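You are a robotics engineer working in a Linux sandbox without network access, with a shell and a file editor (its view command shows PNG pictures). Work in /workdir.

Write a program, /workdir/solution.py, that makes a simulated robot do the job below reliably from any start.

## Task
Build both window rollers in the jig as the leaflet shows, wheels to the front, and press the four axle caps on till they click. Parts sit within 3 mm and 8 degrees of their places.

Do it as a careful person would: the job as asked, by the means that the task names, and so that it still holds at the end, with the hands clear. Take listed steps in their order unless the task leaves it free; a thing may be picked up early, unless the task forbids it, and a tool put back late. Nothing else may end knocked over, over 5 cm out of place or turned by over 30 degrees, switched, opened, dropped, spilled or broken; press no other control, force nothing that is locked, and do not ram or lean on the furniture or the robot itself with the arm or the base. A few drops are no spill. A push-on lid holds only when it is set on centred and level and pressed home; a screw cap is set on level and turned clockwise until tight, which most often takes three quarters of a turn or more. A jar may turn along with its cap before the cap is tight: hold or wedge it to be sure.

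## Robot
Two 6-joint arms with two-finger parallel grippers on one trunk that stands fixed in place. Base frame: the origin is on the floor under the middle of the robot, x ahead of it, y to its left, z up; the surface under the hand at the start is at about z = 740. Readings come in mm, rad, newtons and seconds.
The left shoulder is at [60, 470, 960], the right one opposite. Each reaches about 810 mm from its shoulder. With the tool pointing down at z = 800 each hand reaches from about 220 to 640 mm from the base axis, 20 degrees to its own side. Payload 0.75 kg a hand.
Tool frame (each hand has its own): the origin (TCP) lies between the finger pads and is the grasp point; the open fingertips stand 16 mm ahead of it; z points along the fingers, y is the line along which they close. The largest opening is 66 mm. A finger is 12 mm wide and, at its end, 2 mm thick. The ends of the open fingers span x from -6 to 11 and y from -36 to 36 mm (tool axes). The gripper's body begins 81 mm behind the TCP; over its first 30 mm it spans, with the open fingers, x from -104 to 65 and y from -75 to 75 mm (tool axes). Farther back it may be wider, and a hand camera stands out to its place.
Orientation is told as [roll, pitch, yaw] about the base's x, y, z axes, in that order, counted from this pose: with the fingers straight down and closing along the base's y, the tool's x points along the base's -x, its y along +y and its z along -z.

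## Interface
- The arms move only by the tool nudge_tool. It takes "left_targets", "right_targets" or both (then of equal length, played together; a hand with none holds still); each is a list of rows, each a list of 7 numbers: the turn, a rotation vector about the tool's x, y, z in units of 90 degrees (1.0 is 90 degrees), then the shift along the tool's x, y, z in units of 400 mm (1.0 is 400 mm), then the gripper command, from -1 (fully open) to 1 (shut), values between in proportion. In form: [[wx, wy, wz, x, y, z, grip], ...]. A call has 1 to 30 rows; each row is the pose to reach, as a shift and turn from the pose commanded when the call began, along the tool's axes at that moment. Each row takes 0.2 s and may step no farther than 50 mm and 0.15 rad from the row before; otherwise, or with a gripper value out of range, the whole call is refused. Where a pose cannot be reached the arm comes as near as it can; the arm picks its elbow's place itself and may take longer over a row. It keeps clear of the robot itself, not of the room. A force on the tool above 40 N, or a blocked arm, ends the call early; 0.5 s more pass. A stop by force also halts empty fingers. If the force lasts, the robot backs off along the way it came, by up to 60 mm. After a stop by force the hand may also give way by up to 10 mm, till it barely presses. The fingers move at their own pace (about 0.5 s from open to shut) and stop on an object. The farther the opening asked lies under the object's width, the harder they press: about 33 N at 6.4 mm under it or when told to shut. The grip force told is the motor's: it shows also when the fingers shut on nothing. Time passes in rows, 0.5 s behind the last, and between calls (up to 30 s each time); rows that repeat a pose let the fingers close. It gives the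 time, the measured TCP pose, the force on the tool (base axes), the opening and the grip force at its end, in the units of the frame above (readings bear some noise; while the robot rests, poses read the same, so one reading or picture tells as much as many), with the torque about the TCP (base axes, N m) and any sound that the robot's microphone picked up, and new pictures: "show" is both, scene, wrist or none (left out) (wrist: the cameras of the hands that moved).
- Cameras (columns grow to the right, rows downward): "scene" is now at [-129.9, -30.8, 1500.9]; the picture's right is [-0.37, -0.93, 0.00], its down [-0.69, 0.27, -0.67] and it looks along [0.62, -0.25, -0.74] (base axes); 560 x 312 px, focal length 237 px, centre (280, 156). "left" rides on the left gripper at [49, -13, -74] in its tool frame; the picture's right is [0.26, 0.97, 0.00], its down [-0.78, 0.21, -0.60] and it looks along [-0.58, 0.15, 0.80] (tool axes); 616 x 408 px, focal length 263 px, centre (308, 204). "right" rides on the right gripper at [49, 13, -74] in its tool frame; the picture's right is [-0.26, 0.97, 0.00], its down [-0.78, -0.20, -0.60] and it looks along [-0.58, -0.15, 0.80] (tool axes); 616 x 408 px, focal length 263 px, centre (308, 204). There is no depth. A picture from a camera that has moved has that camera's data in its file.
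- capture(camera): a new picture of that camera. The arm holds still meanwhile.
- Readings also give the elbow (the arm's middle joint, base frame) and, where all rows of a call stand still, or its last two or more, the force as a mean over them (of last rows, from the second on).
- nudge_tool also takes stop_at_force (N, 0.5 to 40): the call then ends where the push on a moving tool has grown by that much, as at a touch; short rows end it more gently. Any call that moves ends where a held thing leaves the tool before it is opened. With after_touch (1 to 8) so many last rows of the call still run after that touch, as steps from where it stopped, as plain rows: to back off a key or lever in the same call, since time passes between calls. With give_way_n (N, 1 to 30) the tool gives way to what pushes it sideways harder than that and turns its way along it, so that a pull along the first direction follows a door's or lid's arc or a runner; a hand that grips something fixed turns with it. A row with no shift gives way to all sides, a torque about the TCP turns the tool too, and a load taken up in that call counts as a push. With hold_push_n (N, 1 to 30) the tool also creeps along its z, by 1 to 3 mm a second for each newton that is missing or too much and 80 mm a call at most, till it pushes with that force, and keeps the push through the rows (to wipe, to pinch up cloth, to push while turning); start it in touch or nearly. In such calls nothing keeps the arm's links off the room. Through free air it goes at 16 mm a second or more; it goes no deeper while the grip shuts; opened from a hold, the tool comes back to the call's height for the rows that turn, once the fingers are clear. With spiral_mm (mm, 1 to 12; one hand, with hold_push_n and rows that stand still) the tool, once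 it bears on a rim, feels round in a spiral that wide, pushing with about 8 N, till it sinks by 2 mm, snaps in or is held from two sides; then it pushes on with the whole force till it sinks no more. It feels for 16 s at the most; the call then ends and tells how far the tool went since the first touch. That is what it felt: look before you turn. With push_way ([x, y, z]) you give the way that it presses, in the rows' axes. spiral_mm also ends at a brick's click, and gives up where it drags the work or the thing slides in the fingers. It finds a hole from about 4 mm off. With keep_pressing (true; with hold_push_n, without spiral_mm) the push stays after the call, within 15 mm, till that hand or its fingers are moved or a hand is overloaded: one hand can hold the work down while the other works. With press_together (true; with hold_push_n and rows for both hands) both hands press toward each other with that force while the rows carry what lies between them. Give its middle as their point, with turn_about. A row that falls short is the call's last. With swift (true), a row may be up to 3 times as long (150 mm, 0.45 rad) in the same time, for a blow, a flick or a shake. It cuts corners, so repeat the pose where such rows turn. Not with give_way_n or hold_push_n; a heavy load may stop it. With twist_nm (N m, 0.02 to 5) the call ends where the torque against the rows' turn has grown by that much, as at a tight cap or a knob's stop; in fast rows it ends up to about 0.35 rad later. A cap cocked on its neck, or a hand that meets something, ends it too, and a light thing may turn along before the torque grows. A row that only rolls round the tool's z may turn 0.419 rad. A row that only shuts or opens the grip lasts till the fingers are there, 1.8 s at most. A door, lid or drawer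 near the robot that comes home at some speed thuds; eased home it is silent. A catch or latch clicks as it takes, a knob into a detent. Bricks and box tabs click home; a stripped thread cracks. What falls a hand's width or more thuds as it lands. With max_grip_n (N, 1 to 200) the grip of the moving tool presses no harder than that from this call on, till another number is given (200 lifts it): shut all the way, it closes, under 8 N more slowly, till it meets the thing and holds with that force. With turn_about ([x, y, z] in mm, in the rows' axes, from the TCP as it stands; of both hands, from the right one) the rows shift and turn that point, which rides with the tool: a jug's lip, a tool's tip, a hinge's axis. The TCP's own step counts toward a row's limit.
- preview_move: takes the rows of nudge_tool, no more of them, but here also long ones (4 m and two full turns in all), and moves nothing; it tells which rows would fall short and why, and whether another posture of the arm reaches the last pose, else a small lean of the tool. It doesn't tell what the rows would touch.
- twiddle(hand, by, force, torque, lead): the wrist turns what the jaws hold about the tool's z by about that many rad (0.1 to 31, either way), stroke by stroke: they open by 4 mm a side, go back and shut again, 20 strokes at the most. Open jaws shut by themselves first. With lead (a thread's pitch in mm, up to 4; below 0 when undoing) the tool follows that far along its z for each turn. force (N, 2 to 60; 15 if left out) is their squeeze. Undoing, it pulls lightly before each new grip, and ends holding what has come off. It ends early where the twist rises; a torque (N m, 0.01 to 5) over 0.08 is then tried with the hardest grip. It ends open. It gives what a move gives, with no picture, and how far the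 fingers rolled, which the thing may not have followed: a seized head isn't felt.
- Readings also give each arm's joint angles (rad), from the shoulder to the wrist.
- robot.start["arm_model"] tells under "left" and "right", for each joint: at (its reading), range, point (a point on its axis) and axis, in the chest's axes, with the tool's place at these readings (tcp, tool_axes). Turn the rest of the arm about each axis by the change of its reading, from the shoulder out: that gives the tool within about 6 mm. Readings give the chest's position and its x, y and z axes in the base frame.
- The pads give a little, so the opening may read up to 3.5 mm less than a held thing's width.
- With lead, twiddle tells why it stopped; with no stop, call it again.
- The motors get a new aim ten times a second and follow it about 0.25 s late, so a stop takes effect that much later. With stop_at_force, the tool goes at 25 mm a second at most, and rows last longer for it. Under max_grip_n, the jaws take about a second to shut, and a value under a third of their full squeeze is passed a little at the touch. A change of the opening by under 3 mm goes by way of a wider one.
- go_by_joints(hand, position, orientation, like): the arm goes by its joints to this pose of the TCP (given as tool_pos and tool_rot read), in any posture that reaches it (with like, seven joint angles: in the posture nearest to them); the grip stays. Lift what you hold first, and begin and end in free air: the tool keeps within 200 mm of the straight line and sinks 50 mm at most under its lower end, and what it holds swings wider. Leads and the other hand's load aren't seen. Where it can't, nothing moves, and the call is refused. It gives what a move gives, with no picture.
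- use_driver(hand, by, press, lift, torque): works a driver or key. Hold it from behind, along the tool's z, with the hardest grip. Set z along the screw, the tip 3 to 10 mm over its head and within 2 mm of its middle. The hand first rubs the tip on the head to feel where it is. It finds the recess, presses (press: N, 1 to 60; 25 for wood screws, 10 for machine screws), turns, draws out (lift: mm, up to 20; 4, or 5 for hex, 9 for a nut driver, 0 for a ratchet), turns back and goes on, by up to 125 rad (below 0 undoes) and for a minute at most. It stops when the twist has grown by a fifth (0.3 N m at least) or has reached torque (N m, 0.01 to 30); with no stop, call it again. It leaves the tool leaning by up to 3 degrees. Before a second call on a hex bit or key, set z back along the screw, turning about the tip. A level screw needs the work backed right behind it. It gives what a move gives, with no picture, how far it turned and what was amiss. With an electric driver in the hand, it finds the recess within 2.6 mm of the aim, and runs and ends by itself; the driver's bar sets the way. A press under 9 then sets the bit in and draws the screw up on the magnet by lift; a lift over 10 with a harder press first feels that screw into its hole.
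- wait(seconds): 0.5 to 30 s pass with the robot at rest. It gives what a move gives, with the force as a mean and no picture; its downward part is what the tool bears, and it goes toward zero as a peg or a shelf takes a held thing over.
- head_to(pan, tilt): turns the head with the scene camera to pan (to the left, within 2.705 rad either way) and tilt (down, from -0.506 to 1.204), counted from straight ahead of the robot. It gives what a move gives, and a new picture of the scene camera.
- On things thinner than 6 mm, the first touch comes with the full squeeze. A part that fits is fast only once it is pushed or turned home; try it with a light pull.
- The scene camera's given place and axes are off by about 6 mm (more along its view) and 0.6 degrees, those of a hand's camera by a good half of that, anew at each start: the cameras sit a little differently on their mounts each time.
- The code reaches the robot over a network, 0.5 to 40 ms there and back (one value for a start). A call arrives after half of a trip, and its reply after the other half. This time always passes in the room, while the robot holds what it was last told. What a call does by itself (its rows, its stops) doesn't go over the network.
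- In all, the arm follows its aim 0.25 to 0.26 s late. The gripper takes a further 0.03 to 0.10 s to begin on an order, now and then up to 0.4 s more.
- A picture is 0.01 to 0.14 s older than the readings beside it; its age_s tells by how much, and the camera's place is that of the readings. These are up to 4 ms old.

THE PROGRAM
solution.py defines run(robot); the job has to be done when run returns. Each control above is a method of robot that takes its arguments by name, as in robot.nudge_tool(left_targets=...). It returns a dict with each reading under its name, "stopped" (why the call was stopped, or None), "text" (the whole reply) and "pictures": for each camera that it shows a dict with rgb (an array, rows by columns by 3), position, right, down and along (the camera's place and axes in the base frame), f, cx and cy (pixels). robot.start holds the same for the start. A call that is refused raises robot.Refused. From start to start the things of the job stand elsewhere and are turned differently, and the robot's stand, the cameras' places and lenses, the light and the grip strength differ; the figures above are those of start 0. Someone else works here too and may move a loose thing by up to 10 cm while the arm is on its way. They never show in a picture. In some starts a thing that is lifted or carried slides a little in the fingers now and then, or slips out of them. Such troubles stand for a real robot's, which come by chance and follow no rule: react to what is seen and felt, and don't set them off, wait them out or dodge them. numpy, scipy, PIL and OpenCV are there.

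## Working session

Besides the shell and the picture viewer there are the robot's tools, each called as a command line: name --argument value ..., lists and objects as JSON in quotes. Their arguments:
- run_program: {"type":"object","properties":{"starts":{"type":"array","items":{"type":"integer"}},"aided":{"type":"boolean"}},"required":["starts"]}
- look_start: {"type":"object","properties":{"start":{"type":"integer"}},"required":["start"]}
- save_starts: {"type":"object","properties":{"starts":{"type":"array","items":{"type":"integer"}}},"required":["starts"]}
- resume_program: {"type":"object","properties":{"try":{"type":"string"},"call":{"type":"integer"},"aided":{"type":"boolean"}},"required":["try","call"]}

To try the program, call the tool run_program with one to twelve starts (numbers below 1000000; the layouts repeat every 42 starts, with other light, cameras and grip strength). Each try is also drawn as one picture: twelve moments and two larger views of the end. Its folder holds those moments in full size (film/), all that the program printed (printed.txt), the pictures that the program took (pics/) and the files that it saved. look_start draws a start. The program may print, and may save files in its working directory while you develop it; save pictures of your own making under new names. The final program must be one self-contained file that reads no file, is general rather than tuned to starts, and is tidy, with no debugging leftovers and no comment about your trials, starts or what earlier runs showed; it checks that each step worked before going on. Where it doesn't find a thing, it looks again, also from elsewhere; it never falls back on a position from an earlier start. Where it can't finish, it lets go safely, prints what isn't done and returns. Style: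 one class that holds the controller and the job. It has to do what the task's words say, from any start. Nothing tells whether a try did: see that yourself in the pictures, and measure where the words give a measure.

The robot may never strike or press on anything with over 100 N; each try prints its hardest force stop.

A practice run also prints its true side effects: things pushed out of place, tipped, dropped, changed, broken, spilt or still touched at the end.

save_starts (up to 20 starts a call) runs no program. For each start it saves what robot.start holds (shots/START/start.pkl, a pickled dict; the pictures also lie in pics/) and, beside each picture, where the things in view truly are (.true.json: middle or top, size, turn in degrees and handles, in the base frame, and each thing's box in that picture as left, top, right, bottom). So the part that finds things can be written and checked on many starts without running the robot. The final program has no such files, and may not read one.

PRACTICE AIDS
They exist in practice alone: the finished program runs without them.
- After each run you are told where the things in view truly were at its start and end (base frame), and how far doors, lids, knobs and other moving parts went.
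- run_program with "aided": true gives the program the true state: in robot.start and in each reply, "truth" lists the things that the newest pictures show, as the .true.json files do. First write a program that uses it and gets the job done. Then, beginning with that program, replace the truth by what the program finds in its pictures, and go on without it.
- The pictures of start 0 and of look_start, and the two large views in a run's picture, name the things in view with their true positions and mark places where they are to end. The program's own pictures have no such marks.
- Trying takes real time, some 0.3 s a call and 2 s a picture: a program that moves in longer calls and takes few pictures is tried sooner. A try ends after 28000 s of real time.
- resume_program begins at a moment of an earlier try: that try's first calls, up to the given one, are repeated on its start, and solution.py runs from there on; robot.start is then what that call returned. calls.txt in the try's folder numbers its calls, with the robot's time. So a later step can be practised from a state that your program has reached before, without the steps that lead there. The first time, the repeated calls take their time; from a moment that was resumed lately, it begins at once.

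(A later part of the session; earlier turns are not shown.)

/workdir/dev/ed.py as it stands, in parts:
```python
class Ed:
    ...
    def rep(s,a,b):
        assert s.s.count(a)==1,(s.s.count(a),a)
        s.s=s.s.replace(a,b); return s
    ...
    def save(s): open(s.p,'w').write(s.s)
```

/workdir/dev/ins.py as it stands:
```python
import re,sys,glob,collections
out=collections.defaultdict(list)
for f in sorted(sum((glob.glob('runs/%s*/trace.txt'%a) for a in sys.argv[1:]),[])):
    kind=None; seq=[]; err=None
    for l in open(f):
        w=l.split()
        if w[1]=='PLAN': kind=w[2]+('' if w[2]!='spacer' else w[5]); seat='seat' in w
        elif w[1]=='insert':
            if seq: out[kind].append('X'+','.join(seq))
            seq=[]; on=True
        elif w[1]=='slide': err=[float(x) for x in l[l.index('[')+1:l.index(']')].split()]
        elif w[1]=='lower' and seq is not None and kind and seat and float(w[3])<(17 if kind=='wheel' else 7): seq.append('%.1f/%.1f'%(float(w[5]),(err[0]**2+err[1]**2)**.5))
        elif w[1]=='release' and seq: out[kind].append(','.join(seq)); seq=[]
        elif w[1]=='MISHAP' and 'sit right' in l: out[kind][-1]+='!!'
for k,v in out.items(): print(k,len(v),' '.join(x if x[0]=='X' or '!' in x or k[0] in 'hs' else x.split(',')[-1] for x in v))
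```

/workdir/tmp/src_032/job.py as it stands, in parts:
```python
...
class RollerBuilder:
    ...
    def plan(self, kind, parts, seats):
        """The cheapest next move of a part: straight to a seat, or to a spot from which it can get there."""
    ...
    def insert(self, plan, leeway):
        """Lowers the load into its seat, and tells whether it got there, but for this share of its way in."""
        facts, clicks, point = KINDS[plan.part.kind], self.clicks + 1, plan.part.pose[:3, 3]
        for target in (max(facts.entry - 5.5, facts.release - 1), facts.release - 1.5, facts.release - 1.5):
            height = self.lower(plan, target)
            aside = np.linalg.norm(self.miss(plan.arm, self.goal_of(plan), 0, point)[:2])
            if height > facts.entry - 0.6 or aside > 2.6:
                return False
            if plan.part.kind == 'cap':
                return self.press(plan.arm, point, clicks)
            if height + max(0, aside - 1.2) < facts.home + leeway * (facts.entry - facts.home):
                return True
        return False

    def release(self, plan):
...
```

View /workdir/runs/032_start380/film.png

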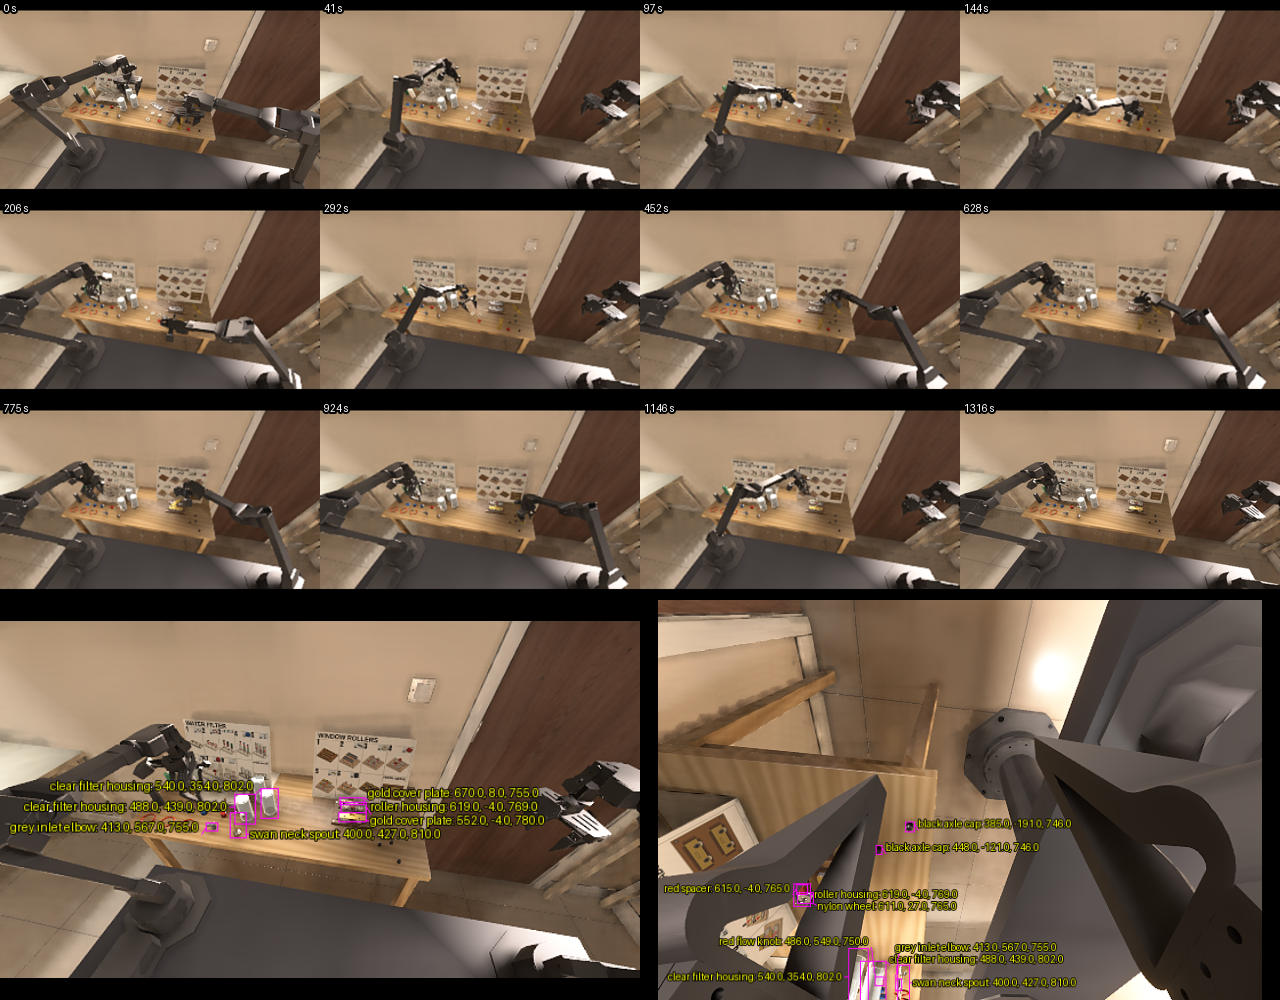

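```bash
cd /workdir && python - <<'E'
import sys; sys.path.insert(0,'dev')
from ed import Ed
Ed('job.py').rep('''            if height > facts.entry - 0.6 or aside > 2.6:
                return False
''','''            threaded = plan.part.kind == 'plate' and height < facts.entry - 5  # Lifted off, it would jam on the axles.
            if not threaded and (height > facts.entry - 0.6 or aside > 2.6):
                return False
''').rep('''(facts.entry - facts.home):
                return True
        return False
''','''(facts.entry - facts.home):
                return True
        return threaded
''').save()
E
sed -n '/def insert/,/def release/p' src/job.py; awk 'length>120' src/*.py; cat dev/long.py; cat dev/logw.py; ./build.sh dev/long.py; python - <<'E'
hard=[2,16,32,0,27,28,37,12,13]
print([s for s in range(385,470) if s%42 in hard])
E
```

```text
    def insert(self, plan, leeway):
        """Lowers the load into its seat, and tells whether it got there, but for this share of its way in."""
        facts, clicks, point = KINDS[plan.part.kind], self.clicks + 1, plan.part.pose[:3, 3]
        for target in (max(facts.entry - 5.5, facts.release - 1), facts.release - 1.5, facts.release - 1.5):
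            height = self.lower(plan, target)
            aside = np.linalg.norm(self.miss(plan.arm, self.goal_of(plan), 0, point)[:2])
            threaded = plan.part.kind == 'plate' and height < facts.entry - 5  # Lifted off, it would jam on the axles.
            if not threaded and (height > facts.entry - 0.6 or aside > 2.6):
                return False
            if plan.part.kind == 'cap':
                return self.press(plan.arm, point, clicks)
            if height + max(0, aside - 1.2) < facts.home + leeway * (facts.entry - facts.home):
                return True
        return threaded

    def release(self, plan):

_LIMIT = 4500


import pickle as _pickle, time as _time


class _Logged:
    def __init__(s, robot):
        s._r = robot; s.start = robot.start; s.Refused = robot.Refused
        s._f = open('log.pkl', 'wb'); s._t = _time.time(); s._put('start', {}, robot.start)
    def _put(s, name, k, o):
        o = dict(o)
        if o.get('pictures'):
            o['pictures'] = {c: {**p, 'rgb': cv2.imencode('.png', p['rgb'])[1]} for c, p in o['pictures'].items()}
        o['real'] = _time.time() - s._t; o['cpu'] = _time.process_time()
        _pickle.dump((name, k, o), s._f); s._f.flush()
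    def __getattr__(s, name):
        def call(**k):
            o = getattr(s._r, name)(**k); s._put(name, k, o); return o
        return call


_run = run


def run(robot):
    import signal, faulthandler
    limit = globals().get('_LIMIT', 1500)
    def late(*a): raise SystemError('watchdog')
    try:
        signal.signal(signal.SIGALRM, late); signal.alarm(limit)
    except ValueError: pass
    faulthandler.dump_traceback_later(limit + 30, exit=True, file=open('hang.txt', 'w'))
    _run(_Logged(robot))
    signal.alarm(0); faulthandler.cancel_dump_traceback_later()
1864 solution.py
[390, 391, 394, 405, 406, 410, 415, 420, 422, 432, 433, 436, 447, 448, 452, 457, 462, 464]
```

run_program --starts '[390,391,394,405,406,410,415,420,422,436,452,464]'

```text
start 390: the program ran to its end; ended at 1135 s after 579 calls; force stops 0; side effects: none; picture: runs/033_start390/film.png
truly, at the start (base frame, mm): roller housing middle [640.0, 311.0, 753.0], turned 16.0 degrees; red spacer middle [543.0, -192.0, 745.0], turned 51.0 degrees; gold cover plate middle [605.0, -152.0, 749.0], turned 77.0 degrees; nylon wheel middle [504.0, 281.0, 745.0], turned 96.0 degrees; nylon wheel middle [428.0, 105.0, 745.0], turned -136.0 degrees; roller housing middle [426.0, 366.0, 753.0], turned 51.0 degrees; red spacer middle [555.0, 172.0, 745.0], turned -90.0 degrees; gold cover plate middle [431.0, -16.0, 749.0], turned 86.0 degrees; nylon wheel middle [491.0, 190.0, 745.0], turned 53.0 degrees; nylon wheel middle [405.0, 206.0, 745.0], turned 111.0 degrees; black axle cap middle [485.0, -132.0, 746.0], turned 66.0 degrees; black axle cap middle [474.0, -84.0, 746.0], turned 118.0 degrees; black axle cap middle [490.0, -196.0, 746.0], turned 88.0 degrees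; black axle cap middle [398.0, -163.0, 746.0], turned 65.0 degrees; clear filter housing middle [540.0, 405.0, 802.0], turned 90.0 degrees; clear filter housing middle [488.0, 490.0, 802.0], turned 90.0 degrees
truly, at the end (base frame, mm): roller housing middle [619.0, 46.0, 769.0], turned -90.0 degrees; gold cover plate middle [619.0, 46.0, 780.0], turned -89.0 degrees; nylon wheel middle [611.0, 77.0, 765.0], turned -17.0 degrees; nylon wheel middle [544.0, 77.0, 765.0], turned 14.0 degrees; roller housing middle [551.0, 46.0, 769.0], turned -90.0 degrees; gold cover plate middle [550.0, 46.0, 780.0], turned -90.0 degrees; nylon wheel middle [612.0, 15.0, 765.0], turned 129.0 degrees; nylon wheel middle [544.0, 15.0, 765.0], turned -39.0 degrees; black axle cap middle [612.0, 15.0, 780.0], turned -7.0 degrees; black axle cap middle [543.0, 77.0, 780.0], turned -15.0 degrees; black axle cap middle [544.0, 15.0, 780.0], turned -39.0 degrees; swan neck spout middle [400.0, 477.0, 810.0], turned -90.0 degrees; clear filter housing middle [488.0, 490.0, 802.0], turned 90.0 degrees; clear filter housing middle [540.0, 405.0, 802.0], turned 90.0 degrees; grey inlet elbow middle [413.0, 617.0, 755.0], turned -75.0 degrees; red flow knob middle [486.0, 600.0, 750.0], turned -90.0 degrees
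That did not work: the wheel is not in the fingers
That did not work: a wheel is not where it was seen
Both rollers are built.

start 391: the program ran to its end; ended at 1051 s after 533 calls; force stops 0; side effects: none; picture: runs/033_start391/film.png
truly, at the start (base frame, mm): roller housing middle [433.0, -79.0, 753.0], turned 40.0 degrees; red spacer middle [443.0, -190.0, 745.0], turned -97.0 degrees; gold cover plate middle [610.0, -326.0, 749.0], turned 87.0 degrees; nylon wheel middle [502.0, 192.0, 745.0], turned 104.0 degrees; nylon wheel middle [451.0, 22.0, 745.0], turned 77.0 degrees; roller housing middle [579.0, 93.0, 753.0], turned 146.0 degrees; red spacer middle [475.0, 124.0, 745.0], turned 23.0 degrees; gold cover plate middle [515.0, -259.0, 749.0], turned 91.0 degrees; nylon wheel middle [413.0, 150.0, 745.0], turned 78.0 degrees; nylon wheel middle [377.0, 40.0, 745.0], turned 168.0 degrees; black axle cap middle [371.0, -177.0, 746.0], turned 64.0 degrees; black axle cap middle [447.0, -247.0, 746.0], turned 100.0 degrees; black axle cap middle [463.0, -285.0, 746.0], turned 113.0 degrees; black axle cap middle [465.0, -320.0, 746.0], turned -170.0 degrees; swan neck spout middle [400.0, 327.0, 810.0], turned -90.0 degrees; clear filter housing middle [540.0, 255.0, 802.0], turned 90.0 degrees
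truly, at the end (base frame, mm): gold cover plate middle [619.0, -104.0, 780.0], turned -90.0 degrees; red spacer middle [616.0, -105.0, 765.0], turned 90.0 degrees; gold cover plate middle [551.0, -105.0, 780.0], turned -90.0 degrees; nylon wheel middle [544.0, -74.0, 765.0], turned 138.0 degrees; black axle cap middle [544.0, -74.0, 780.0], turned -162.0 degrees; swan neck spout middle [400.0, 327.0, 810.0], turned -90.0 degrees; grey inlet elbow middle [413.0, 467.0, 755.0], turned -75.0 degrees; clear filter housing middle [488.0, 340.0, 802.0], turned 90.0 degrees; orange sealing ring middle [411.0, 581.0, 743.0], turned 90.0 degrees; red flow knob middle [486.0, 450.0, 750.0], turned -90.0 degrees; orange sealing ring middle [411.0, 673.0, 743.0], turned 90.0 degrees; clear filter housing middle [540.0, 255.0, 802.0], turned 90.0 degrees; water filter base middle [595.0, 510.0, 767.0], turned -90.0 degrees; clear filter housing middle [615.0, 323.0, 802.0], turned 90.0 degrees; orange sealing ring middle [411.0, 765.0, 743.0], turned 90.0 degrees; white cartridge middle [590.0, 695.0, 790.0], turned 90.0 degrees
Both rollers are built.

start 394: the program ran to its end; ended at 883 s after 443 calls; force stops 0; side effects: none; picture: runs/033_start394/film.png
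truly, at the start (base frame, mm): roller housing middle [636.0, 184.0, 753.0], turned -90.0 degrees; red spacer middle [428.0, 166.0, 745.0], turned 4.0 degrees; gold cover plate middle [573.0, -142.0, 749.0], turned -131.0 degrees; nylon wheel middle [483.0, 257.0, 745.0], turned 91.0 degrees; nylon wheel middle [394.0, 46.0, 745.0], turned 65.0 degrees; roller housing middle [551.0, 167.0, 753.0], turned -56.0 degrees; red spacer middle [451.0, -112.0, 745.0], turned -6.0 degrees; gold cover plate middle [461.0, 15.0, 749.0], turned -98.0 degrees; nylon wheel middle [398.0, 281.0, 745.0], turned 73.0 degrees; nylon wheel middle [473.0, 133.0, 745.0], turned 6.0 degrees; black axle cap middle [398.0, -104.0, 746.0], turned 88.0 degrees; black axle cap middle [477.0, -264.0, 746.0], turned -86.0 degrees; black axle cap middle [375.0, -144.0, 746.0], turned 71.0 degrees; black axle cap middle [462.0, -223.0, 746.0], turned 60.0 degrees; clear filter housing middle [540.0, 354.0, 802.0], turned 90.0 degrees; swan neck spout middle [400.0, 427.0, 810.0], turned -90.0 degrees
truly, at the end (base frame, mm): roller housing middle [551.0, -4.0, 769.0], turned -90.0 degrees; gold cover plate middle [619.0, -4.0, 780.0], turned -91.0 degrees; nylon wheel middle [544.0, -35.0, 765.0], turned -32.0 degrees; nylon wheel middle [612.0, -35.0, 765.0], turned 13.0 degrees; roller housing middle [619.0, -5.0, 769.0], turned -90.0 degrees; gold cover plate middle [550.0, -4.0, 780.0], turned -90.0 degrees; nylon wheel middle [543.0, 27.0, 765.0], turned -151.0 degrees; nylon wheel middle [612.0, 26.0, 765.0], turned 65.0 degrees; black axle cap middle [612.0, 26.0, 780.0], turned 118.0 degrees; black axle cap middle [544.0, -35.0, 780.0], turned 78.0 degrees; black axle cap middle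 [544.0, 27.0, 780.0], turned -154.0 degrees; black axle cap middle [612.0, -36.0, 780.0], turned -30.0 degrees; swan neck spout middle [400.0, 427.0, 810.0], turned -90.0 degrees; clear filter housing middle [488.0, 439.0, 802.0], turned 90.0 degrees; grey inlet elbow middle [413.0, 567.0, 755.0], turned -75.0 degrees; clear filter housing middle [540.0, 354.0, 802.0], turned 90.0 degrees
Both rollers are built.

start 405: the program ran to its end; ended at 1032 s after 515 calls; force stops 0; side effects: none; picture: runs/033_start405/film.png
truly, at the start (base frame, mm): roller housing middle [470.0, 24.0, 753.0], turned -141.0 degrees; red spacer middle [441.0, -116.0, 745.0], turned 71.0 degrees; gold cover plate middle [630.0, -245.0, 749.0], turned -93.0 degrees; nylon wheel middle [451.0, 199.0, 745.0], turned 89.0 degrees; nylon wheel middle [598.0, 120.0, 745.0], turned -59.0 degrees; roller housing middle [544.0, 167.0, 753.0], turned 88.0 degrees; red spacer middle [392.0, -140.0, 745.0], turned -73.0 degrees; gold cover plate middle [548.0, -212.0, 749.0], turned -126.0 degrees; nylon wheel middle [451.0, 278.0, 745.0], turned -43.0 degrees; nylon wheel middle [378.0, 96.0, 745.0], turned 111.0 degrees; black axle cap middle [447.0, -225.0, 746.0], turned 97.0 degrees; black axle cap middle [439.0, -311.0, 746.0], turned 65.0 degrees; black axle cap middle [448.0, -192.0, 746.0], turned 85.0 degrees; black axle cap middle [468.0, -266.0, 746.0], turned 87.0 degrees; clear filter housing middle [540.0, 304.0, 802.0], turned 90.0 degrees; swan neck spout middle [400.0, 377.0, 810.0], turned -90.0 degrees
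truly, at the end (base frame, mm): red spacer middle [548.0, -54.0, 765.0], turned 90.0 degrees; gold cover plate middle [551.0, -55.0, 780.0], turned -91.0 degrees; nylon wheel middle [612.0, -24.0, 765.0], turned -33.0 degrees; red spacer middle [615.0, -55.0, 765.0], turned 91.0 degrees; gold cover plate middle [619.0, -55.0, 780.0], turned -90.0 degrees; nylon wheel middle [544.0, -24.0, 765.0], turned -178.0 degrees; nylon wheel middle [544.0, -86.0, 765.0], turned 82.0 degrees; black axle cap middle [612.0, -24.0, 780.0], turned -170.0 degrees; swan neck spout middle [400.0, 377.0, 810.0], turned -90.0 degrees; clear filter housing middle [488.0, 389.0, 802.0], turned 90.0 degrees; grey inlet elbow middle [413.0, 517.0, 755.0], turned -75.0 degrees; red flow knob middle [486.0, 499.0, 750.0], turned -90.0 degrees; orange sealing ring middle [411.0, 630.0, 743.0], turned 90.0 degrees; clear filter housing middle [540.0, 304.0, 802.0], turned 90.0 degrees; clear filter housing middle [615.0, 372.0, 802.0], turned 90.0 degrees; orange sealing ring middle [411.0, 722.0, 743.0], turned 90.0 degrees
That did not work: a wheel is not where it was seen
Both rollers are built.

start 406: the program ran to its end; ended at 1047 s after 529 calls; force stops 0; side effects: none; picture: runs/033_start406/film.png
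truly, at the start (base frame, mm): roller housing middle [683.0, 237.0, 753.0], turned 150.0 degrees; red spacer middle [468.0, -304.0, 745.0], turned 7.0 degrees; gold cover plate middle [637.0, -250.0, 749.0], turned -106.0 degrees; nylon wheel middle [560.0, 116.0, 745.0], turned 52.0 degrees; nylon wheel middle [482.0, 99.0, 745.0], turned 85.0 degrees; roller housing middle [438.0, 12.0, 753.0], turned 33.0 degrees; red spacer middle [464.0, -125.0, 745.0], turned 98.0 degrees; gold cover plate middle [573.0, -264.0, 749.0], turned -93.0 degrees; nylon wheel middle [435.0, 180.0, 745.0], turned 65.0 degrees; nylon wheel middle [523.0, 174.0, 745.0], turned -43.0 degrees; black axle cap middle [562.0, -169.0, 746.0], turned 76.0 degrees; black axle cap middle [489.0, -197.0, 746.0], turned 86.0 degrees; black axle cap middle [394.0, -100.0, 746.0], turned 65.0 degrees; black axle cap middle [418.0, -273.0, 746.0], turned -5.0 degrees; swan neck spout middle [400.0, 377.0, 810.0], turned -90.0 degrees; clear filter housing middle [540.0, 304.0, 802.0], turned 90.0 degrees
truly, at the end (base frame, mm): roller housing middle [619.0, -55.0, 769.0], turned -90.0 degrees; gold cover plate middle [550.0, -55.0, 780.0], turned -90.0 degrees; nylon wheel middle [543.0, -86.0, 765.0], turned 23.0 degrees; roller housing middle [551.0, -55.0, 769.0], turned -90.0 degrees; red spacer middle [616.0, -55.0, 765.0], turned 90.0 degrees; gold cover plate middle [618.0, -55.0, 780.0], turned -90.0 degrees; nylon wheel middle [544.0, -24.0, 765.0], turned -37.0 degrees; nylon wheel middle [612.0, -23.0, 765.0], turned 43.0 degrees; black axle cap middle [544.0, -24.0, 780.0], turned 159.0 degrees; swan neck spout middle [400.0, 377.0, 810.0], turned -90.0 degrees; clear filter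 housing middle [488.0, 389.0, 802.0], turned 90.0 degrees; grey inlet elbow middle [413.0, 517.0, 755.0], turned -75.0 degrees; red flow knob middle [486.0, 499.0, 750.0], turned -90.0 degrees; orange sealing ring middle [411.0, 630.0, 743.0], turned 90.0 degrees; clear filter housing middle [540.0, 304.0, 802.0], turned 90.0 degrees; clear filter housing middle [615.0, 372.0, 802.0], turned 90.0 degrees
Both rollers are built.

start 410: the program ran to its end; ended at 1128 s after 562 calls; force stops 0; side effects: none; picture: runs/033_start410/film.png
truly, at the start (base frame, mm): roller housing middle [415.0, 44.0, 753.0], turned 15.0 degrees; red spacer middle [490.0, 268.0, 745.0], turned 70.0 degrees; gold cover plate middle [601.0, -223.0, 749.0], turned 20.0 degrees; nylon wheel middle [534.0, 133.0, 745.0], turned 60.0 degrees; nylon wheel middle [589.0, 138.0, 745.0], turned -114.0 degrees; roller housing middle [411.0, -64.0, 753.0], turned -2.0 degrees; red spacer middle [491.0, -17.0, 745.0], turned -160.0 degrees; gold cover plate middle [372.0, -213.0, 749.0], turned -92.0 degrees; nylon wheel middle [381.0, 200.0, 745.0], turned 102.0 degrees; nylon wheel middle [433.0, 178.0, 745.0], turned 76.0 degrees; black axle cap middle [566.0, -152.0, 746.0], turned 104.0 degrees; black axle cap middle [470.0, -154.0, 746.0], turned 63.0 degrees; black axle cap middle [525.0, -130.0, 746.0], turned 78.0 degrees; black axle cap middle [479.0, -260.0, 746.0], turned 61.0 degrees; clear filter housing middle [540.0, 355.0, 802.0], turned 90.0 degrees; swan neck spout middle [400.0, 427.0, 810.0], turned -90.0 degrees
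truly, at the end (base frame, mm): gold cover plate middle [618.0, -3.0, 780.0], turned -90.0 degrees; nylon wheel middle [612.0, 27.0, 765.0], turned 105.0 degrees; nylon wheel middle [612.0, -35.0, 765.0], turned 83.0 degrees; roller housing middle [551.0, -5.0, 769.0], turned -90.0 degrees; gold cover plate middle [551.0, -5.0, 780.0], turned -90.0 degrees; nylon wheel middle [543.0, 26.0, 765.0], turned -47.0 degrees; nylon wheel middle [544.0, -36.0, 765.0], turned -28.0 degrees; black axle cap middle [612.0, 27.0, 780.0], turned -151.0 degrees; black axle cap middle [544.0, 26.0, 780.0], turned 153.0 degrees; black axle cap middle [612.0, -35.0, 780.0], turned 33.0 degrees; black axle cap middle [544.0, -36.0, 780.0], turned -134.0 degrees; swan neck spout middle [400.0, 427.0, 810.0], turned -90.0 degrees; clear filter housing middle [488.0, 440.0, 802.0], turned 90.0 degrees; grey inlet elbow middle [413.0, 567.0, 755.0], turned -75.0 degrees; clear filter housing middle [540.0, 355.0, 802.0], turned 90.0 degrees; red flow knob middle [486.0, 550.0, 750.0], turned -90.0 degrees
Both rollers are built.

start 415: the program ran to its end; ended at 1085 s after 546 calls; force stops 0; side effects: none; picture: runs/033_start415/film.png
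truly, at the start (base frame, mm): roller housing middle [622.0, 159.0, 753.0], turned -78.0 degrees; red spacer middle [424.0, 2.0, 745.0], turned 175.0 degrees; gold cover plate middle [609.0, -235.0, 749.0], turned -82.0 degrees; nylon wheel middle [481.0, 185.0, 745.0], turned 101.0 degrees; nylon wheel middle [487.0, 127.0, 745.0], turned -172.0 degrees; roller housing middle [544.0, 188.0, 753.0], turned 99.0 degrees; red spacer middle [430.0, -154.0, 745.0], turned 6.0 degrees; gold cover plate middle [429.0, -62.0, 749.0], turned -156.0 degrees; nylon wheel middle [409.0, 213.0, 745.0], turned 177.0 degrees; nylon wheel middle [409.0, 120.0, 745.0], turned 109.0 degrees; black axle cap middle [546.0, -225.0, 746.0], turned 82.0 degrees; black axle cap middle [512.0, -306.0, 746.0], turned 98.0 degrees; black axle cap middle [505.0, -193.0, 746.0], turned 10.0 degrees; black axle cap middle [401.0, -283.0, 746.0], turned 104.0 degrees; clear filter housing middle [540.0, 304.0, 802.0], turned 90.0 degrees; swan neck spout middle [400.0, 377.0, 810.0], turned -90.0 degrees
truly, at the end (base frame, mm): roller housing middle [551.0, -54.0, 769.0], turned -90.0 degrees; red spacer middle [616.0, -54.0, 765.0], turned 90.0 degrees; gold cover plate middle [550.0, -54.0, 780.0], turned -90.0 degrees; nylon wheel middle [543.0, -85.0, 765.0], turned -168.0 degrees; nylon wheel middle [612.0, -24.0, 765.0], turned 10.0 degrees; roller housing middle [618.0, -55.0, 769.0], turned -90.0 degrees; gold cover plate middle [618.0, -54.0, 780.0], turned -90.0 degrees; nylon wheel middle [544.0, -23.0, 765.0], turned 56.0 degrees; swan neck spout middle [400.0, 377.0, 810.0], turned -90.0 degrees; clear filter housing middle [488.0, 389.0, 802.0], turned 90.0 degrees; grey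 inlet elbow middle [413.0, 517.0, 755.0], turned -75.0 degrees; red flow knob middle [486.0, 499.0, 750.0], turned -90.0 degrees; orange sealing ring middle [411.0, 630.0, 743.0], turned 90.0 degrees; clear filter housing middle [540.0, 304.0, 802.0], turned 90.0 degrees; clear filter housing middle [615.0, 372.0, 802.0], turned 90.0 degrees; orange sealing ring middle [411.0, 722.0, 743.0], turned 90.0 degrees
That did not work: the plate is not in the fingers
That did not work: a plate is not where it was seen
Both rollers are built.

start 420: the program ran to its end; ended at 1102 s after 569 calls; force stops 0; side effects: none; picture: runs/033_start420/film.png
truly, at the start (base frame, mm): roller housing middle [560.0, 159.0, 753.0], turned -117.0 degrees; red spacer middle [480.0, 243.0, 745.0], turned -6.0 degrees; gold cover plate middle [599.0, -188.0, 749.0], turned 179.0 degrees; nylon wheel middle [475.0, 175.0, 745.0], turned 117.0 degrees; nylon wheel middle [462.0, 102.0, 745.0], turned 110.0 degrees; roller housing middle [416.0, -158.0, 753.0], turned -168.0 degrees; red spacer middle [457.0, -83.0, 745.0], turned 147.0 degrees; gold cover plate middle [537.0, -284.0, 749.0], turned 76.0 degrees; nylon wheel middle [398.0, 170.0, 745.0], turned 69.0 degrees; nylon wheel middle [402.0, -26.0, 745.0], turned 38.0 degrees; black axle cap middle [451.0, -223.0, 746.0], turned 100.0 degrees; black axle cap middle [453.0, -262.0, 746.0], turned 66.0 degrees; black axle cap middle [482.0, -217.0, 746.0], turned 78.0 degrees; black axle cap middle [398.0, -213.0, 746.0], turned -55.0 degrees; clear filter housing middle [540.0, 304.0, 802.0], turned 90.0 degrees; swan neck spout middle [400.0, 377.0, 810.0], turned -90.0 degrees
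truly, at the end (base frame, mm): red spacer middle [615.0, -54.0, 765.0], turned -90.0 degrees; gold cover plate middle [618.0, -54.0, 780.0], turned -90.0 degrees; gold cover plate middle [550.0, -55.0, 780.0], turned -90.0 degrees; nylon wheel middle [543.0, -86.0, 765.0], turned 39.0 degrees; black axle cap middle [612.0, -85.0, 780.0], turned 157.0 degrees; swan neck spout middle [400.0, 377.0, 810.0], turned -90.0 degrees; clear filter housing middle [488.0, 389.0, 802.0], turned 90.0 degrees; grey inlet elbow middle [413.0, 517.0, 755.0], turned -75.0 degrees; red flow knob middle [486.0, 499.0, 750.0], turned -90.0 degrees; orange sealing ring middle [411.0, 630.0, 743.0], turned 90.0 degrees; clear filter housing middle [540.0, 304.0, 802.0], turned 90.0 degrees; clear filter housing middle [615.0, 372.0, 802.0], turned 90.0 degrees; orange sealing ring middle [411.0, 722.0, 743.0], turned 90.0 degrees; water filter base middle [595.0, 560.0, 767.0], turned -90.0 degrees; white cartridge middle [590.0, 745.0, 790.0], turned 90.0 degrees
That did not work: a housing is not where it was seen
That did not work: a cap is not where it was seen
Both rollers are built.

start 422: the program ran to its end; ended at 1813 s after 923 calls; force stops 0; side effects: none; picture: runs/033_start422/film.png
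truly, at the start (base frame, mm): roller housing middle [438.0, 23.0, 753.0], turned 161.0 degrees; red spacer middle [382.0, -111.0, 745.0], turned -147.0 degrees; gold cover plate middle [422.0, -50.0, 749.0], turned 169.0 degrees; nylon wheel middle [538.0, 257.0, 745.0], turned 71.0 degrees; nylon wheel middle [474.0, 122.0, 745.0], turned -147.0 degrees; roller housing middle [570.0, 167.0, 753.0], turned -118.0 degrees; red spacer middle [420.0, 116.0, 745.0], turned 59.0 degrees; gold cover plate middle [601.0, -183.0, 749.0], turned -147.0 degrees; nylon wheel middle [485.0, 184.0, 745.0], turned 91.0 degrees; nylon wheel middle [417.0, 208.0, 745.0], turned 20.0 degrees; black axle cap middle [522.0, -168.0, 746.0], turned -6.0 degrees; black axle cap middle [448.0, -121.0, 746.0], turned 156.0 degrees; black axle cap middle [466.0, -168.0, 746.0], turned 122.0 degrees; black axle cap middle [385.0, -191.0, 746.0], turned 66.0 degrees; swan neck spout middle [400.0, 427.0, 810.0], turned -90.0 degrees; clear filter housing middle [540.0, 354.0, 802.0], turned 90.0 degrees
truly, at the end (base frame, mm): gold cover plate middle [550.0, -5.0, 780.0], turned -91.0 degrees; nylon wheel middle [611.0, 26.0, 765.0], turned -33.0 degrees; nylon wheel middle [611.0, -36.0, 765.0], turned -59.0 degrees; roller housing middle [551.0, -5.0, 769.0], turned -90.0 degrees; gold cover plate middle [618.0, -5.0, 780.0], turned -90.0 degrees; nylon wheel middle [543.0, -36.0, 765.0], turned 74.0 degrees; nylon wheel middle [544.0, 26.0, 765.0], turned -132.0 degrees; black axle cap middle [611.0, 26.0, 780.0], turned 98.0 degrees; black axle cap middle [611.0, -36.0, 780.0], turned 80.0 degrees; black axle cap middle [544.0, 26.0, 780.0], turned -136.0 degrees; black axle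 cap middle [544.0, -36.0, 780.0], turned -146.0 degrees; swan neck spout middle [400.0, 427.0, 810.0], turned -90.0 degrees; clear filter housing middle [488.0, 439.0, 802.0], turned 90.0 degrees; grey inlet elbow middle [413.0, 567.0, 755.0], turned -75.0 degrees; clear filter housing middle [540.0, 354.0, 802.0], turned 90.0 degrees; red flow knob middle [486.0, 549.0, 750.0], turned -90.0 degrees
That did not work: the wheel does not sit right
That did not work: the spacer slipped out
That did not work: the plate slipped out
That did not work: the plate slipped out
That did not work: the plate slipped out
That did not work: the plate slipped out
That did not work: the plate slipped out
Both rollers are built.

start 436: the program ran to its end; ended at 958 s after 485 calls; force stops 0; side effects: none; picture: runs/033_start436/film.png
truly, at the start (base frame, mm): roller housing middle [636.0, 184.0, 753.0], turned -89.0 degrees; red spacer middle [428.0, 166.0, 745.0], turned 4.0 degrees; gold cover plate middle [573.0, -142.0, 749.0], turned -131.0 degrees; nylon wheel middle [483.0, 257.0, 745.0], turned 91.0 degrees; nylon wheel middle [394.0, 46.0, 745.0], turned 65.0 degrees; roller housing middle [551.0, 168.0, 753.0], turned -56.0 degrees; red spacer middle [451.0, -112.0, 745.0], turned -6.0 degrees; gold cover plate middle [461.0, 15.0, 749.0], turned -98.0 degrees; nylon wheel middle [398.0, 281.0, 745.0], turned 73.0 degrees; nylon wheel middle [473.0, 133.0, 745.0], turned 6.0 degrees; black axle cap middle [398.0, -104.0, 746.0], turned 88.0 degrees; black axle cap middle [375.0, -143.0, 746.0], turned 71.0 degrees; black axle cap middle [462.0, -223.0, 746.0], turned 60.0 degrees; clear filter housing middle [540.0, 355.0, 802.0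], turned 90.0 degrees; swan neck spout middle [400.0, 427.0, 810.0], turned -90.0 degrees; clear filter housing middle [488.0, 440.0, 802.0], turned 90.0 degrees
truly, at the end (base frame, mm): roller housing middle [619.0, -4.0, 769.0], turned -90.0 degrees; gold cover plate middle [618.0, -4.0, 780.0], turned -91.0 degrees; nylon wheel middle [544.0, -36.0, 765.0], turned -31.0 degrees; nylon wheel middle [611.0, 27.0, 765.0], turned 143.0 degrees; roller housing middle [551.0, -4.0, 769.0], turned -90.0 degrees; gold cover plate middle [550.0, -4.0, 780.0], turned -89.0 degrees; nylon wheel middle [543.0, 26.0, 765.0], turned -152.0 degrees; nylon wheel middle [611.0, -35.0, 765.0], turned -54.0 degrees; black axle cap middle [611.0, 27.0, 780.0], turned 117.0 degrees; black axle cap middle [544.0, -35.0, 780.0], turned 79.0 degrees; black axle cap middle [544.0, 27.0, 780.0], turned -153.0 degrees; black axle cap middle [612.0, -35.0, 780.0], turned -29.0 degrees; swan neck spout middle [400.0, 427.0, 810.0], turned -90.0 degrees; clear filter housing middle [488.0, 440.0, 802.0], turned 90.0 degrees; grey inlet elbow middle [413.0, 567.0, 755.0], turned -75.0 degrees; clear filter housing middle [540.0, 355.0, 802.0], turned 90.0 degrees
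Both rollers are built.

start 452: the program ran to its end; ended at 1310 s after 643 calls; force stops 0; side effects: none; picture: runs/033_start452/film.png
truly, at the start (base frame, mm): roller housing middle [415.0, 44.0, 753.0], turned 15.0 degrees; red spacer middle [490.0, 268.0, 745.0], turned 70.0 degrees; gold cover plate middle [601.0, -223.0, 749.0], turned 20.0 degrees; nylon wheel middle [534.0, 133.0, 745.0], turned 60.0 degrees; nylon wheel middle [590.0, 138.0, 745.0], turned -114.0 degrees; roller housing middle [411.0, -64.0, 753.0], turned -2.0 degrees; red spacer middle [491.0, -17.0, 745.0], turned -160.0 degrees; gold cover plate middle [372.0, -213.0, 749.0], turned -92.0 degrees; nylon wheel middle [382.0, 200.0, 745.0], turned 102.0 degrees; nylon wheel middle [433.0, 178.0, 745.0], turned 76.0 degrees; black axle cap middle [566.0, -152.0, 746.0], turned 104.0 degrees; black axle cap middle [470.0, -154.0, 746.0], turned 63.0 degrees; black axle cap middle [525.0, -130.0, 746.0], turned 78.0 degrees; black axle cap middle [479.0, -260.0, 746.0], turned 61.0 degrees; clear filter housing middle [540.0, 354.0, 802.0], turned 90.0 degrees; swan neck spout middle [400.0, 427.0, 810.0], turned -90.0 degrees
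truly, at the end (base frame, mm): gold cover plate middle [618.0, -4.0, 780.0], turned -90.0 degrees; nylon wheel middle [611.0, 27.0, 765.0], turned 100.0 degrees; nylon wheel middle [612.0, -35.0, 765.0], turned 121.0 degrees; roller housing middle [551.0, -5.0, 769.0], turned -90.0 degrees; gold cover plate middle [550.0, -5.0, 780.0], turned -90.0 degrees; nylon wheel middle [543.0, 26.0, 765.0], turned -47.0 degrees; nylon wheel middle [543.0, -36.0, 765.0], turned -29.0 degrees; black axle cap middle [612.0, 27.0, 780.0], turned -151.0 degrees; black axle cap middle [544.0, 26.0, 780.0], turned 152.0 degrees; black axle cap middle [612.0, -35.0, 780.0], turned 33.0 degrees; black axle cap middle [543.0, -36.0, 780.0], turned -135.0 degrees; swan neck spout middle [400.0, 427.0, 810.0], turned -90.0 degrees; clear filter housing middle [488.0, 439.0, 802.0], turned 90.0 degrees; grey inlet elbow middle [413.0, 567.0, 755.0], turned -75.0 degrees; clear filter housing middle [540.0, 354.0, 802.0], turned 90.0 degrees; red flow knob middle [486.0, 549.0, 750.0], turned -90.0 degrees
That did not work: a housing is not where it was seen
That did not work: the right arm was stopped: stopped in row 7 (right hand): the held thing left the tool; the commanded pose is now the measured one
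That did not work: the plate slipped out
Both rollers are built.

start 464: the program ran to its end; ended at 1745 s after 883 calls; force stops 0; side effects: none; picture: runs/033_start464/film.png
truly, at the start (base frame, mm): roller housing middle [438.0, 24.0, 753.0], turned 161.0 degrees; red spacer middle [382.0, -110.0, 745.0], turned -147.0 degrees; gold cover plate middle [422.0, -49.0, 749.0], turned 169.0 degrees; nylon wheel middle [538.0, 257.0, 745.0], turned 71.0 degrees; nylon wheel middle [474.0, 122.0, 745.0], turned -147.0 degrees; roller housing middle [570.0, 167.0, 753.0], turned -118.0 degrees; red spacer middle [419.0, 116.0, 745.0], turned 59.0 degrees; gold cover plate middle [601.0, -182.0, 749.0], turned -147.0 degrees; nylon wheel middle [485.0, 184.0, 745.0], turned 91.0 degrees; nylon wheel middle [417.0, 208.0, 745.0], turned 20.0 degrees; black axle cap middle [522.0, -168.0, 746.0], turned -6.0 degrees; black axle cap middle [448.0, -121.0, 746.0], turned 156.0 degrees; black axle cap middle [466.0, -167.0, 746.0], turned 122.0 degrees; black axle cap middle [385.0, -191.0, 746.0], turned 66.0 degrees; clear filter housing middle [540.0, 355.0, 802.0], turned 90.0 degrees; swan neck spout middle [400.0, 427.0, 810.0], turned -90.0 degrees
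truly, at the end (base frame, mm): roller housing middle [619.0, -5.0, 769.0], turned -90.0 degrees; gold cover plate middle [550.0, -4.0, 780.0], turned -90.0 degrees; nylon wheel middle [611.0, 26.0, 765.0], turned -19.0 degrees; nylon wheel middle [611.0, -36.0, 765.0], turned -163.0 degrees; roller housing middle [551.0, -5.0, 769.0], turned -90.0 degrees; gold cover plate middle [618.0, -5.0, 780.0], turned -91.0 degrees; nylon wheel middle [543.0, -35.0, 765.0], turned -3.0 degrees; black axle cap middle [612.0, 26.0, 780.0], turned 94.0 degrees; black axle cap middle [612.0, -36.0, 780.0], turned 81.0 degrees; black axle cap middle [544.0, 26.0, 780.0], turned -150.0 degrees; black axle cap middle [544.0, -36.0, 780.0], turned -145.0 degrees; swan neck spout middle [400.0, 427.0, 810.0], turned -90.0 degrees; clear filter housing middle [488.0, 440.0, 802.0], turned 90.0 degrees; grey inlet elbow middle [413.0, 567.0, 755.0], turned -75.0 degrees; clear filter housing middle [540.0, 355.0, 802.0], turned 90.0 degrees; red flow knob middle [486.0, 550.0, 750.0], turned -90.0 degrees
That did not work: the spacer does not go in
That did not work: the spacer does not go in
That did not work: the spacer does not go in
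That did not work: the spacer does not go in
That did not work: the spacer does not go in
That did not work: the plate is not in the fingers
That did not work: a plate is not where it was seen
Both rollers are built.
```

```bash
cd /workdir && grep -E "PLAN|MISHAP|UNEARTH|UNSEATED" runs/033_start422/trace.txt | cut -c1-170 | sed -n 1,70p
```

```text
  26 PLAN housing left grip w6 az80 lean27 cost 3.2 [ 570.6  158.4  739.9 -119.2] -> [550.  -12.4 756.  -90.7] seat clock 67.5 cpu 27
  54 PLAN housing left grip w4 az180 lean5 cost 4.9 [437.1  17.4 740.1 159.9] -> [ 419.9   34.7  740.1 -120.6] HOP clock 131.2 cpu 32
  75 PLAN housing right grip w6 az120 lean36 cost 2.9 [ 418.1   35.7  740.  -120.6] -> [618.7 -11.6 756.  -90.5] seat clock 170.5 cpu 35
 105 PLAN wheel left grip w30 az0 lean25 cost 0.4 [418.9 203.1 740.1   0.4] -> [544.9  19.8 773.1 -15.5] seat clock 231.8 cpu 41
 133 PLAN wheel left grip w30 az0 lean39 cost 0.4 [486.6 177.9 740.1   0.4] -> [544.2 -42.2 773.4 -30.5] seat clock 285.2 cpu 47
 168  UNSEATED
 170  UNSEATED
 172  UNSEATED
 172  MISHAP place the wheel does not sit right
 177 PLAN wheel right grip w30 az0 lean25 cost 0.9 [454.1 -22.4 740.   -0. ] -> [544.1 -42.3 773.3  74.4] seat clock 366.8 cpu 61
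 211 PLAN wheel left grip w30 az0 lean39 cost 2.6 [541.3 251.  740.1   0.3] -> [612.7  18.5 773.5 -30.9] seat clock 435.8 cpu 70
 237 PLAN wheel left grip w30 az0 lean5 cost 3.2 [475.1 116.2 740.1   0.4] -> [480.9  64.6 740.  -75.7] HOP clock 486.4 cpu 76
 260 PLAN wheel right grip w30 az0 lean39 cost 1.7 [482.2  64.2 740.  104.5] -> [612.  -43.2 773.4  59.1] seat clock 532.7 cpu 77
 285 PLAN spacer right grip w25 az90 lean39 cost 1.0 [ 380.5 -115.3  740.1   32.4] -> [548.4 -11.1 767.1 -90.7] seat clock 578.8 cpu 82
 311 PLAN spacer left grip w21 az0 lean5 cost 6.2 [420.8 111.1 740.   58.1] -> [ 420.7   35.6  740.  -120.7] HOP clock 629.9 cpu 93
 333 PLAN spacer right grip w32 az125 lean43 cost 5.1 [420.6  36.4 740.   59.8] -> [616.3 -12.  767.4 -90.9] seat clock 674.9 cpu 98
 348  MISHAP place the spacer slipped out
 359 PLAN spacer right grip w25 az90 lean25 cost 6.7 [422.   38.1 740.   93.3] -> [ 387.6 -234.2  740.2  149.3] HOP clock 729.4 cpu 105
 381 PLAN spacer right grip w32 az125 lean43 cost 5.1 [ 386.1 -234.8  740.   -30.7] -> [616.2 -12.1 767.5 -90.9] seat clock 772.1 cpu 110
 406 PLAN plate right grip w24 az111 lean33 cost 2.3 [ 599.1 -189.9  740.3 -147.5] -> [551.5 -11.  770.4 -90.8] seat clock 819.7 cpu 116
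 437   MISHAP align the plate slipped out
 448 PLAN plate right grip w3 az180 lean43 cost 2.5 [422.8 -55.3 739.8 168.6] -> [551.5 -11.  770.4 -90.8] seat clock 896.6 cpu 125
 482 PLAN plate right grip w24 az-90 lean25 cost 7.3 [ 611.2 -191.2  740.   142.2] -> [ 506.9 -236.2  740.2  179.2] HOP clock 962.0 cpu 134
 507 PLAN plate right grip w24 az111 lean46 cost 5.3 [ 506.  -234.8  740.   179.5] -> [619.3 -12.1 770.9 -90.9] seat clock 1008.7 cpu 138
 538   MISHAP align the plate slipped out
 549 PLAN plate right grip w3 az0 lean15 cost 7.5 [ 509.9 -233.9  740.   109.8] -> [ 447.3 -235.7  740.3  179.2] HOP clock 1087.6 cpu 147
 571 PLAN plate right grip w24 az111 lean46 cost 6.0 [ 448.1 -235.8  740.   179.4] -> [619.3 -12.2 770.9 -90.9] seat clock 1134.2 cpu 151
 598   MISHAP align the plate slipped out
 609 PLAN plate right grip w3 az0 lean15 cost 8.7 [ 454.  -241.   740.   110.8] -> [ 446.9 -235.3  740.4  179.1] HOP clock 1207.7 cpu 158
 631 PLAN plate right grip w24 az111 lean46 cost 7.0 [ 446.8 -235.4  740.   179. ] -> [619.3 -12.3 770.9 -90.9] seat clock 1252.5 cpu 163
 652   MISHAP align the plate slipped out
 663 PLAN plate right grip w3 az0 lean15 cost 9.7 [ 455.2 -242.7  740.   110.1] -> [ 446.8 -235.2  740.4  179.1] HOP clock 1313.9 cpu 171
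 685 PLAN plate right grip w24 az111 lean46 cost 7.9 [ 444.6 -234.4  740.   179.5] -> [619.2 -12.4 770.9 -90.9] seat clock 1359.3 cpu 175
 711   MISHAP align the plate slipped out
 722 PLAN plate right grip w3 az0 lean15 cost 10.7 [ 450.9 -240.5  740.   110.8] -> [ 446.6 -235.1  740.4  179. ] HOP clock 1430.2 cpu 183
 752 PLAN plate right grip w24 az111 lean46 cost 8.9 [ 446.1 -234.5  740.   179.2] -> [619.2 -12.5 770.9 -90.9] seat clock 1488.8 cpu 188
 782 PLAN cap right grip w14 az0 lean25 cost 0.0 [ 382.3 -196.6  740.1    1. ] -> [543.9 -42.3 772.9  14.2] seat clock 1543.0 cpu 192
 812 PLAN cap right grip w14 az0 lean33 cost 0.2 [ 464.2 -174.   740.     1. ] -> [544.8  19.6 772.7  29.1] seat clock 1598.9 cpu 197
 840 PLAN cap right grip w14 az0 lean39 cost 0.4 [ 446.6 -127.4  740.     1. ] -> [611.6 -43.5 773.4  59.1] seat clock 1650.0 cpu 202
 869 PLAN cap right grip w14 az0 lean15 cost 2.6 [ 519.9 -175.   739.9    1. ] -> [391.1  35.8 740.1  29.1] HOP clock 1704.6 cpu 206
 893 PLAN cap left grip w14 az0 lean43 cost 1.4 [392.   36.5 740.   29. ] -> [612.6  18.5 773.3 -60.9] seat clock 1753.2 cpu 208
```

```bash
cd /workdir && grep -E "PLAN (spacer|plate)|MISHAP|UNEARTH|UNSEATED" runs/033_start464/trace.txt | cut -c1-170; echo; grep -E "PLAN (spacer|plate)|MISHAP|UNEARTH|UNSEATED" runs/033_start452/trace.txt | cut -c1-170; python dev/ins.py 033 | grep -E '^(plate|spacer)'
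```

```text
 239 PLAN spacer right grip w25 az90 lean43 cost 1.1 [ 380.2 -113.3  740.    32.1] -> [547.3  -8.3 767.4 -90.5] seat clock 483.3 cpu 70
 265 PLAN spacer left grip w25 az90 lean15 cost 6.4 [420.4 113.  740.1  58.4] -> [391.2 127.9 740.1  89.5] HOP clock 533.4 cpu 78
 294 PLAN spacer right grip w32 az125 lean43 cost 4.8 [389.7 128.8 740.   89.3] -> [616.2  -9.  767.2 -90.6] seat clock 591.1 cpu 85
 334  MISHAP place the spacer does not go in
 347 PLAN spacer right grip w32 az125 lean43 cost 5.8 [389.4 130.8 740.   88.9] -> [616.   -9.2 767.3 -90.7] seat clock 700.7 cpu 101
 387  MISHAP place the spacer does not go in
 400 PLAN spacer right grip w32 az125 lean43 cost 6.8 [388.8 132.4 740.  -90.2] -> [615.9  -9.4 767.4 -90.8] seat clock 810.8 cpu 116
 446  MISHAP place the spacer does not go in
 459 PLAN spacer right grip w32 az125 lean43 cost 7.8 [387.6 132.5 740.   90.2] -> [615.7  -9.5 767.4 -90.9] seat clock 925.9 cpu 131
 503  MISHAP place the spacer does not go in
 516 PLAN spacer right grip w32 az125 lean43 cost 8.8 [388.5 132.7 740.   90.5] -> [615.7  -9.6 767.4 -90.9] seat clock 1039.4 cpu 145
 556  MISHAP place the spacer does not go in
 569 PLAN spacer left grip w21 az0 lean15 cost 9.5 [387.  134.3 740.   90.5] -> [392.9 248.  739.5 149.3] HOP clock 1147.8 cpu 160
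 594 PLAN spacer left grip w32 az45 lean46 cost 7.8 [393.6 247.7 740.  149.4] -> [615.6  -9.7 767.4 -90.9] seat clock 1194.8 cpu 165
 619 PLAN plate right grip w24 az111 lean33 cost 2.6 [ 599.1 -188.   740.  -147.7] -> [550.6  -8.9 770.9 -90.5] seat clock 1243.9 cpu 170
 633  MISHAP pick the plate is not in the fingers
 637 PLAN plate right grip w3 az180 lean5 cost 2.9 [420.7 -52.2 740.  168.3] -> [ 447.4 -232.7  739.7  149.4] HOP clock 1278.8 cpu 176
 658 PLAN plate right grip w24 az102 lean33 cost 1.3 [ 447.2 -236.1  740.   148.7] -> [550.6  -8.7 770.9 -90.4] seat clock 1318.0 cpu 178
 690 PLAN plate right grip w24 az111 lean46 cost 7.1 [ 599.1 -187.7  740.  -147.6] -> [618.8  -9.4 770.9 -90.8] seat clock 1373.2 cpu 186
 692   MISHAP confirm a plate is not where it was seen
 695 PLAN plate right grip w24 az-90 lean15 cost 8.8 [ 611.1 -193.3  740.   142.9] -> [ 446.7 -231.9  739.7  179.1] HOP clock 1384.8 cpu 190
 718 PLAN plate right grip w24 az111 lean46 cost 6.3 [ 447.5 -232.6  740.   179.6] -> [618.8  -9.4 770.9 -90.8] seat clock 1430.7 cpu 195

  57   MISHAP confirm a housing is not where it was seen
 241 PLAN spacer right grip w21 az0 lean15 cost 2.8 [496.2 -17.2 740.   20.1] -> [ 425.9 -199.6  739.7    0.1] HOP clock 500.0 cpu 83
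 269 PLAN spacer right grip w25 az90 lean43 cost 1.2 [ 423.9 -202.1  740.    -0. ] -> [553.2  -4.8 767.4 -90.2] seat clock 564.9 cpu 88
 293 PLAN spacer left grip w21 az0 lean25 cost 7.4 [494.7 268.3 739.9  70.6] -> [455.7 -49.6 739.8 -29.9] HOP clock 610.1 cpu 98
 315 PLAN spacer right grip w32 az140 lean43 cost 5.8 [456.2 -49.  740.  -29.2] -> [621.   -4.2 767.4 -89.9] seat clock 659.3 cpu 104
 341 PLAN plate right grip w24 az90 lean43 cost 2.8 [ 377.6 -213.5  739.9  -91.8] -> [556.5  -4.8 770.7 -90.3] seat clock 716.2 cpu 110
 357    MISHAP glide the right arm was stopped: stopped in row 7 (right hand): the held thing left the tool; the commanded pose is now the measured one
 364 PLAN plate right grip w24 az102 lean33 cost 3.4 [ 379.3 -213.3  740.   -91.5] -> [556.5  -4.8 770.7 -90.3] seat clock 762.0 cpu 119
 391 PLAN plate right grip w24 az78 lean15 cost 8.3 [ 606.7 -223.5  740.1   19.6] -> [ 455.9 -199.7  739.6 -179.9] HOP clock 818.1 cpu 128
 420 PLAN plate right grip w24 az111 lean46 cost 5.2 [ 455.8 -199.1  740.  -179.6] -> [624.3  -4.3 770.8 -89.9] seat clock 879.9 cpu 132
 443   MISHAP align the plate slipped out
 454 PLAN plate right grip w3 az0 lean15 cost 8.1 [ 460.4 -201.7  740.   112. ] -> [ 455.3 -199.9  739.6  179.9] HOP clock 944.2 cpu 137
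 476 PLAN plate right grip w24 az111 lean46 cost 6.3 [ 455.8 -200.5  740.  -179.8] -> [624.3  -4.3 770.8 -89.9] seat clock 987.9 cpu 141
spacerw25 19 X8.1/1.4 7.5/0.2,6.8/1.2 X9.0/1.3 3.5/0.8 6.7/0.7 X8.3/0.8 7.1/0.7 X8.8/1.4 6.1/0.8 X8.1/0.4 6.0/0.1 5.2/0.9 6.1/0.5 6.2/1.4 6.7/1.0 X8.7/1.7 6.5/0.4 5.9/0.5 5.2/1.1
plate 35 -0.3/0.5 0.3/0.5 0.1/0.7 X11.3/2.6 X11.1/1.7 0.7/0.8 X10.9/1.7 0.2/1.7 -0.6/0.4 X10.2/1.4,8.2/5.0 0.5/0.3 -0.4/0.6 X11.4/2.8 1.0/0.5 -0.2/0.9 -0.2/1.1 0.9/1.0 2.1/2.5 0.7/0.5 1.1/0.8 X11.6/3.4 0.9/1.1 X9.7/1.3,3.0/1.0 2.6/1.4 2.8/1.8 4.6/4.3 7.9/2.9 1.8/0.4 1.7/0.8 1.8/0.2 0.3/1.6 10.8/4.5 0.7/0.7 1.2/0.2 0.6/0.7
spacerw21 7 6.0/0.7 6.3/0.9 X8.2/1.1 X9.0/0.6 X8.6/1.6 4.1/1.5 11.7/3.3
spacerw32 31 7.7/1.0,4.5/0.8 X11.6/1.1 X8.9/1.3 X7.9/0.7 7.2/0.9 5.7/0.7 7.4/0.6,7.4/0.8,6.9/0.8 6.8/1.1 X8.9/2.7 7.1/0.6 6.7/1.0 X10.1/1.0 X10.4/2.3 X11.2/1.8 X11.7/1.2 X8.8/0.7 X9.3/1.0 X9.7/1.6 X10.2/2.0 X9.4/2.4 X9.9/1.6 X9.3/1.9 X9.4/1.7 X10.0/0.9 X9.6/1.9 X9.5/1.6 X9.3/2.1 X10.2/1.9 X10.1/1.9 X11.1/2.1 6.9/0.4
```

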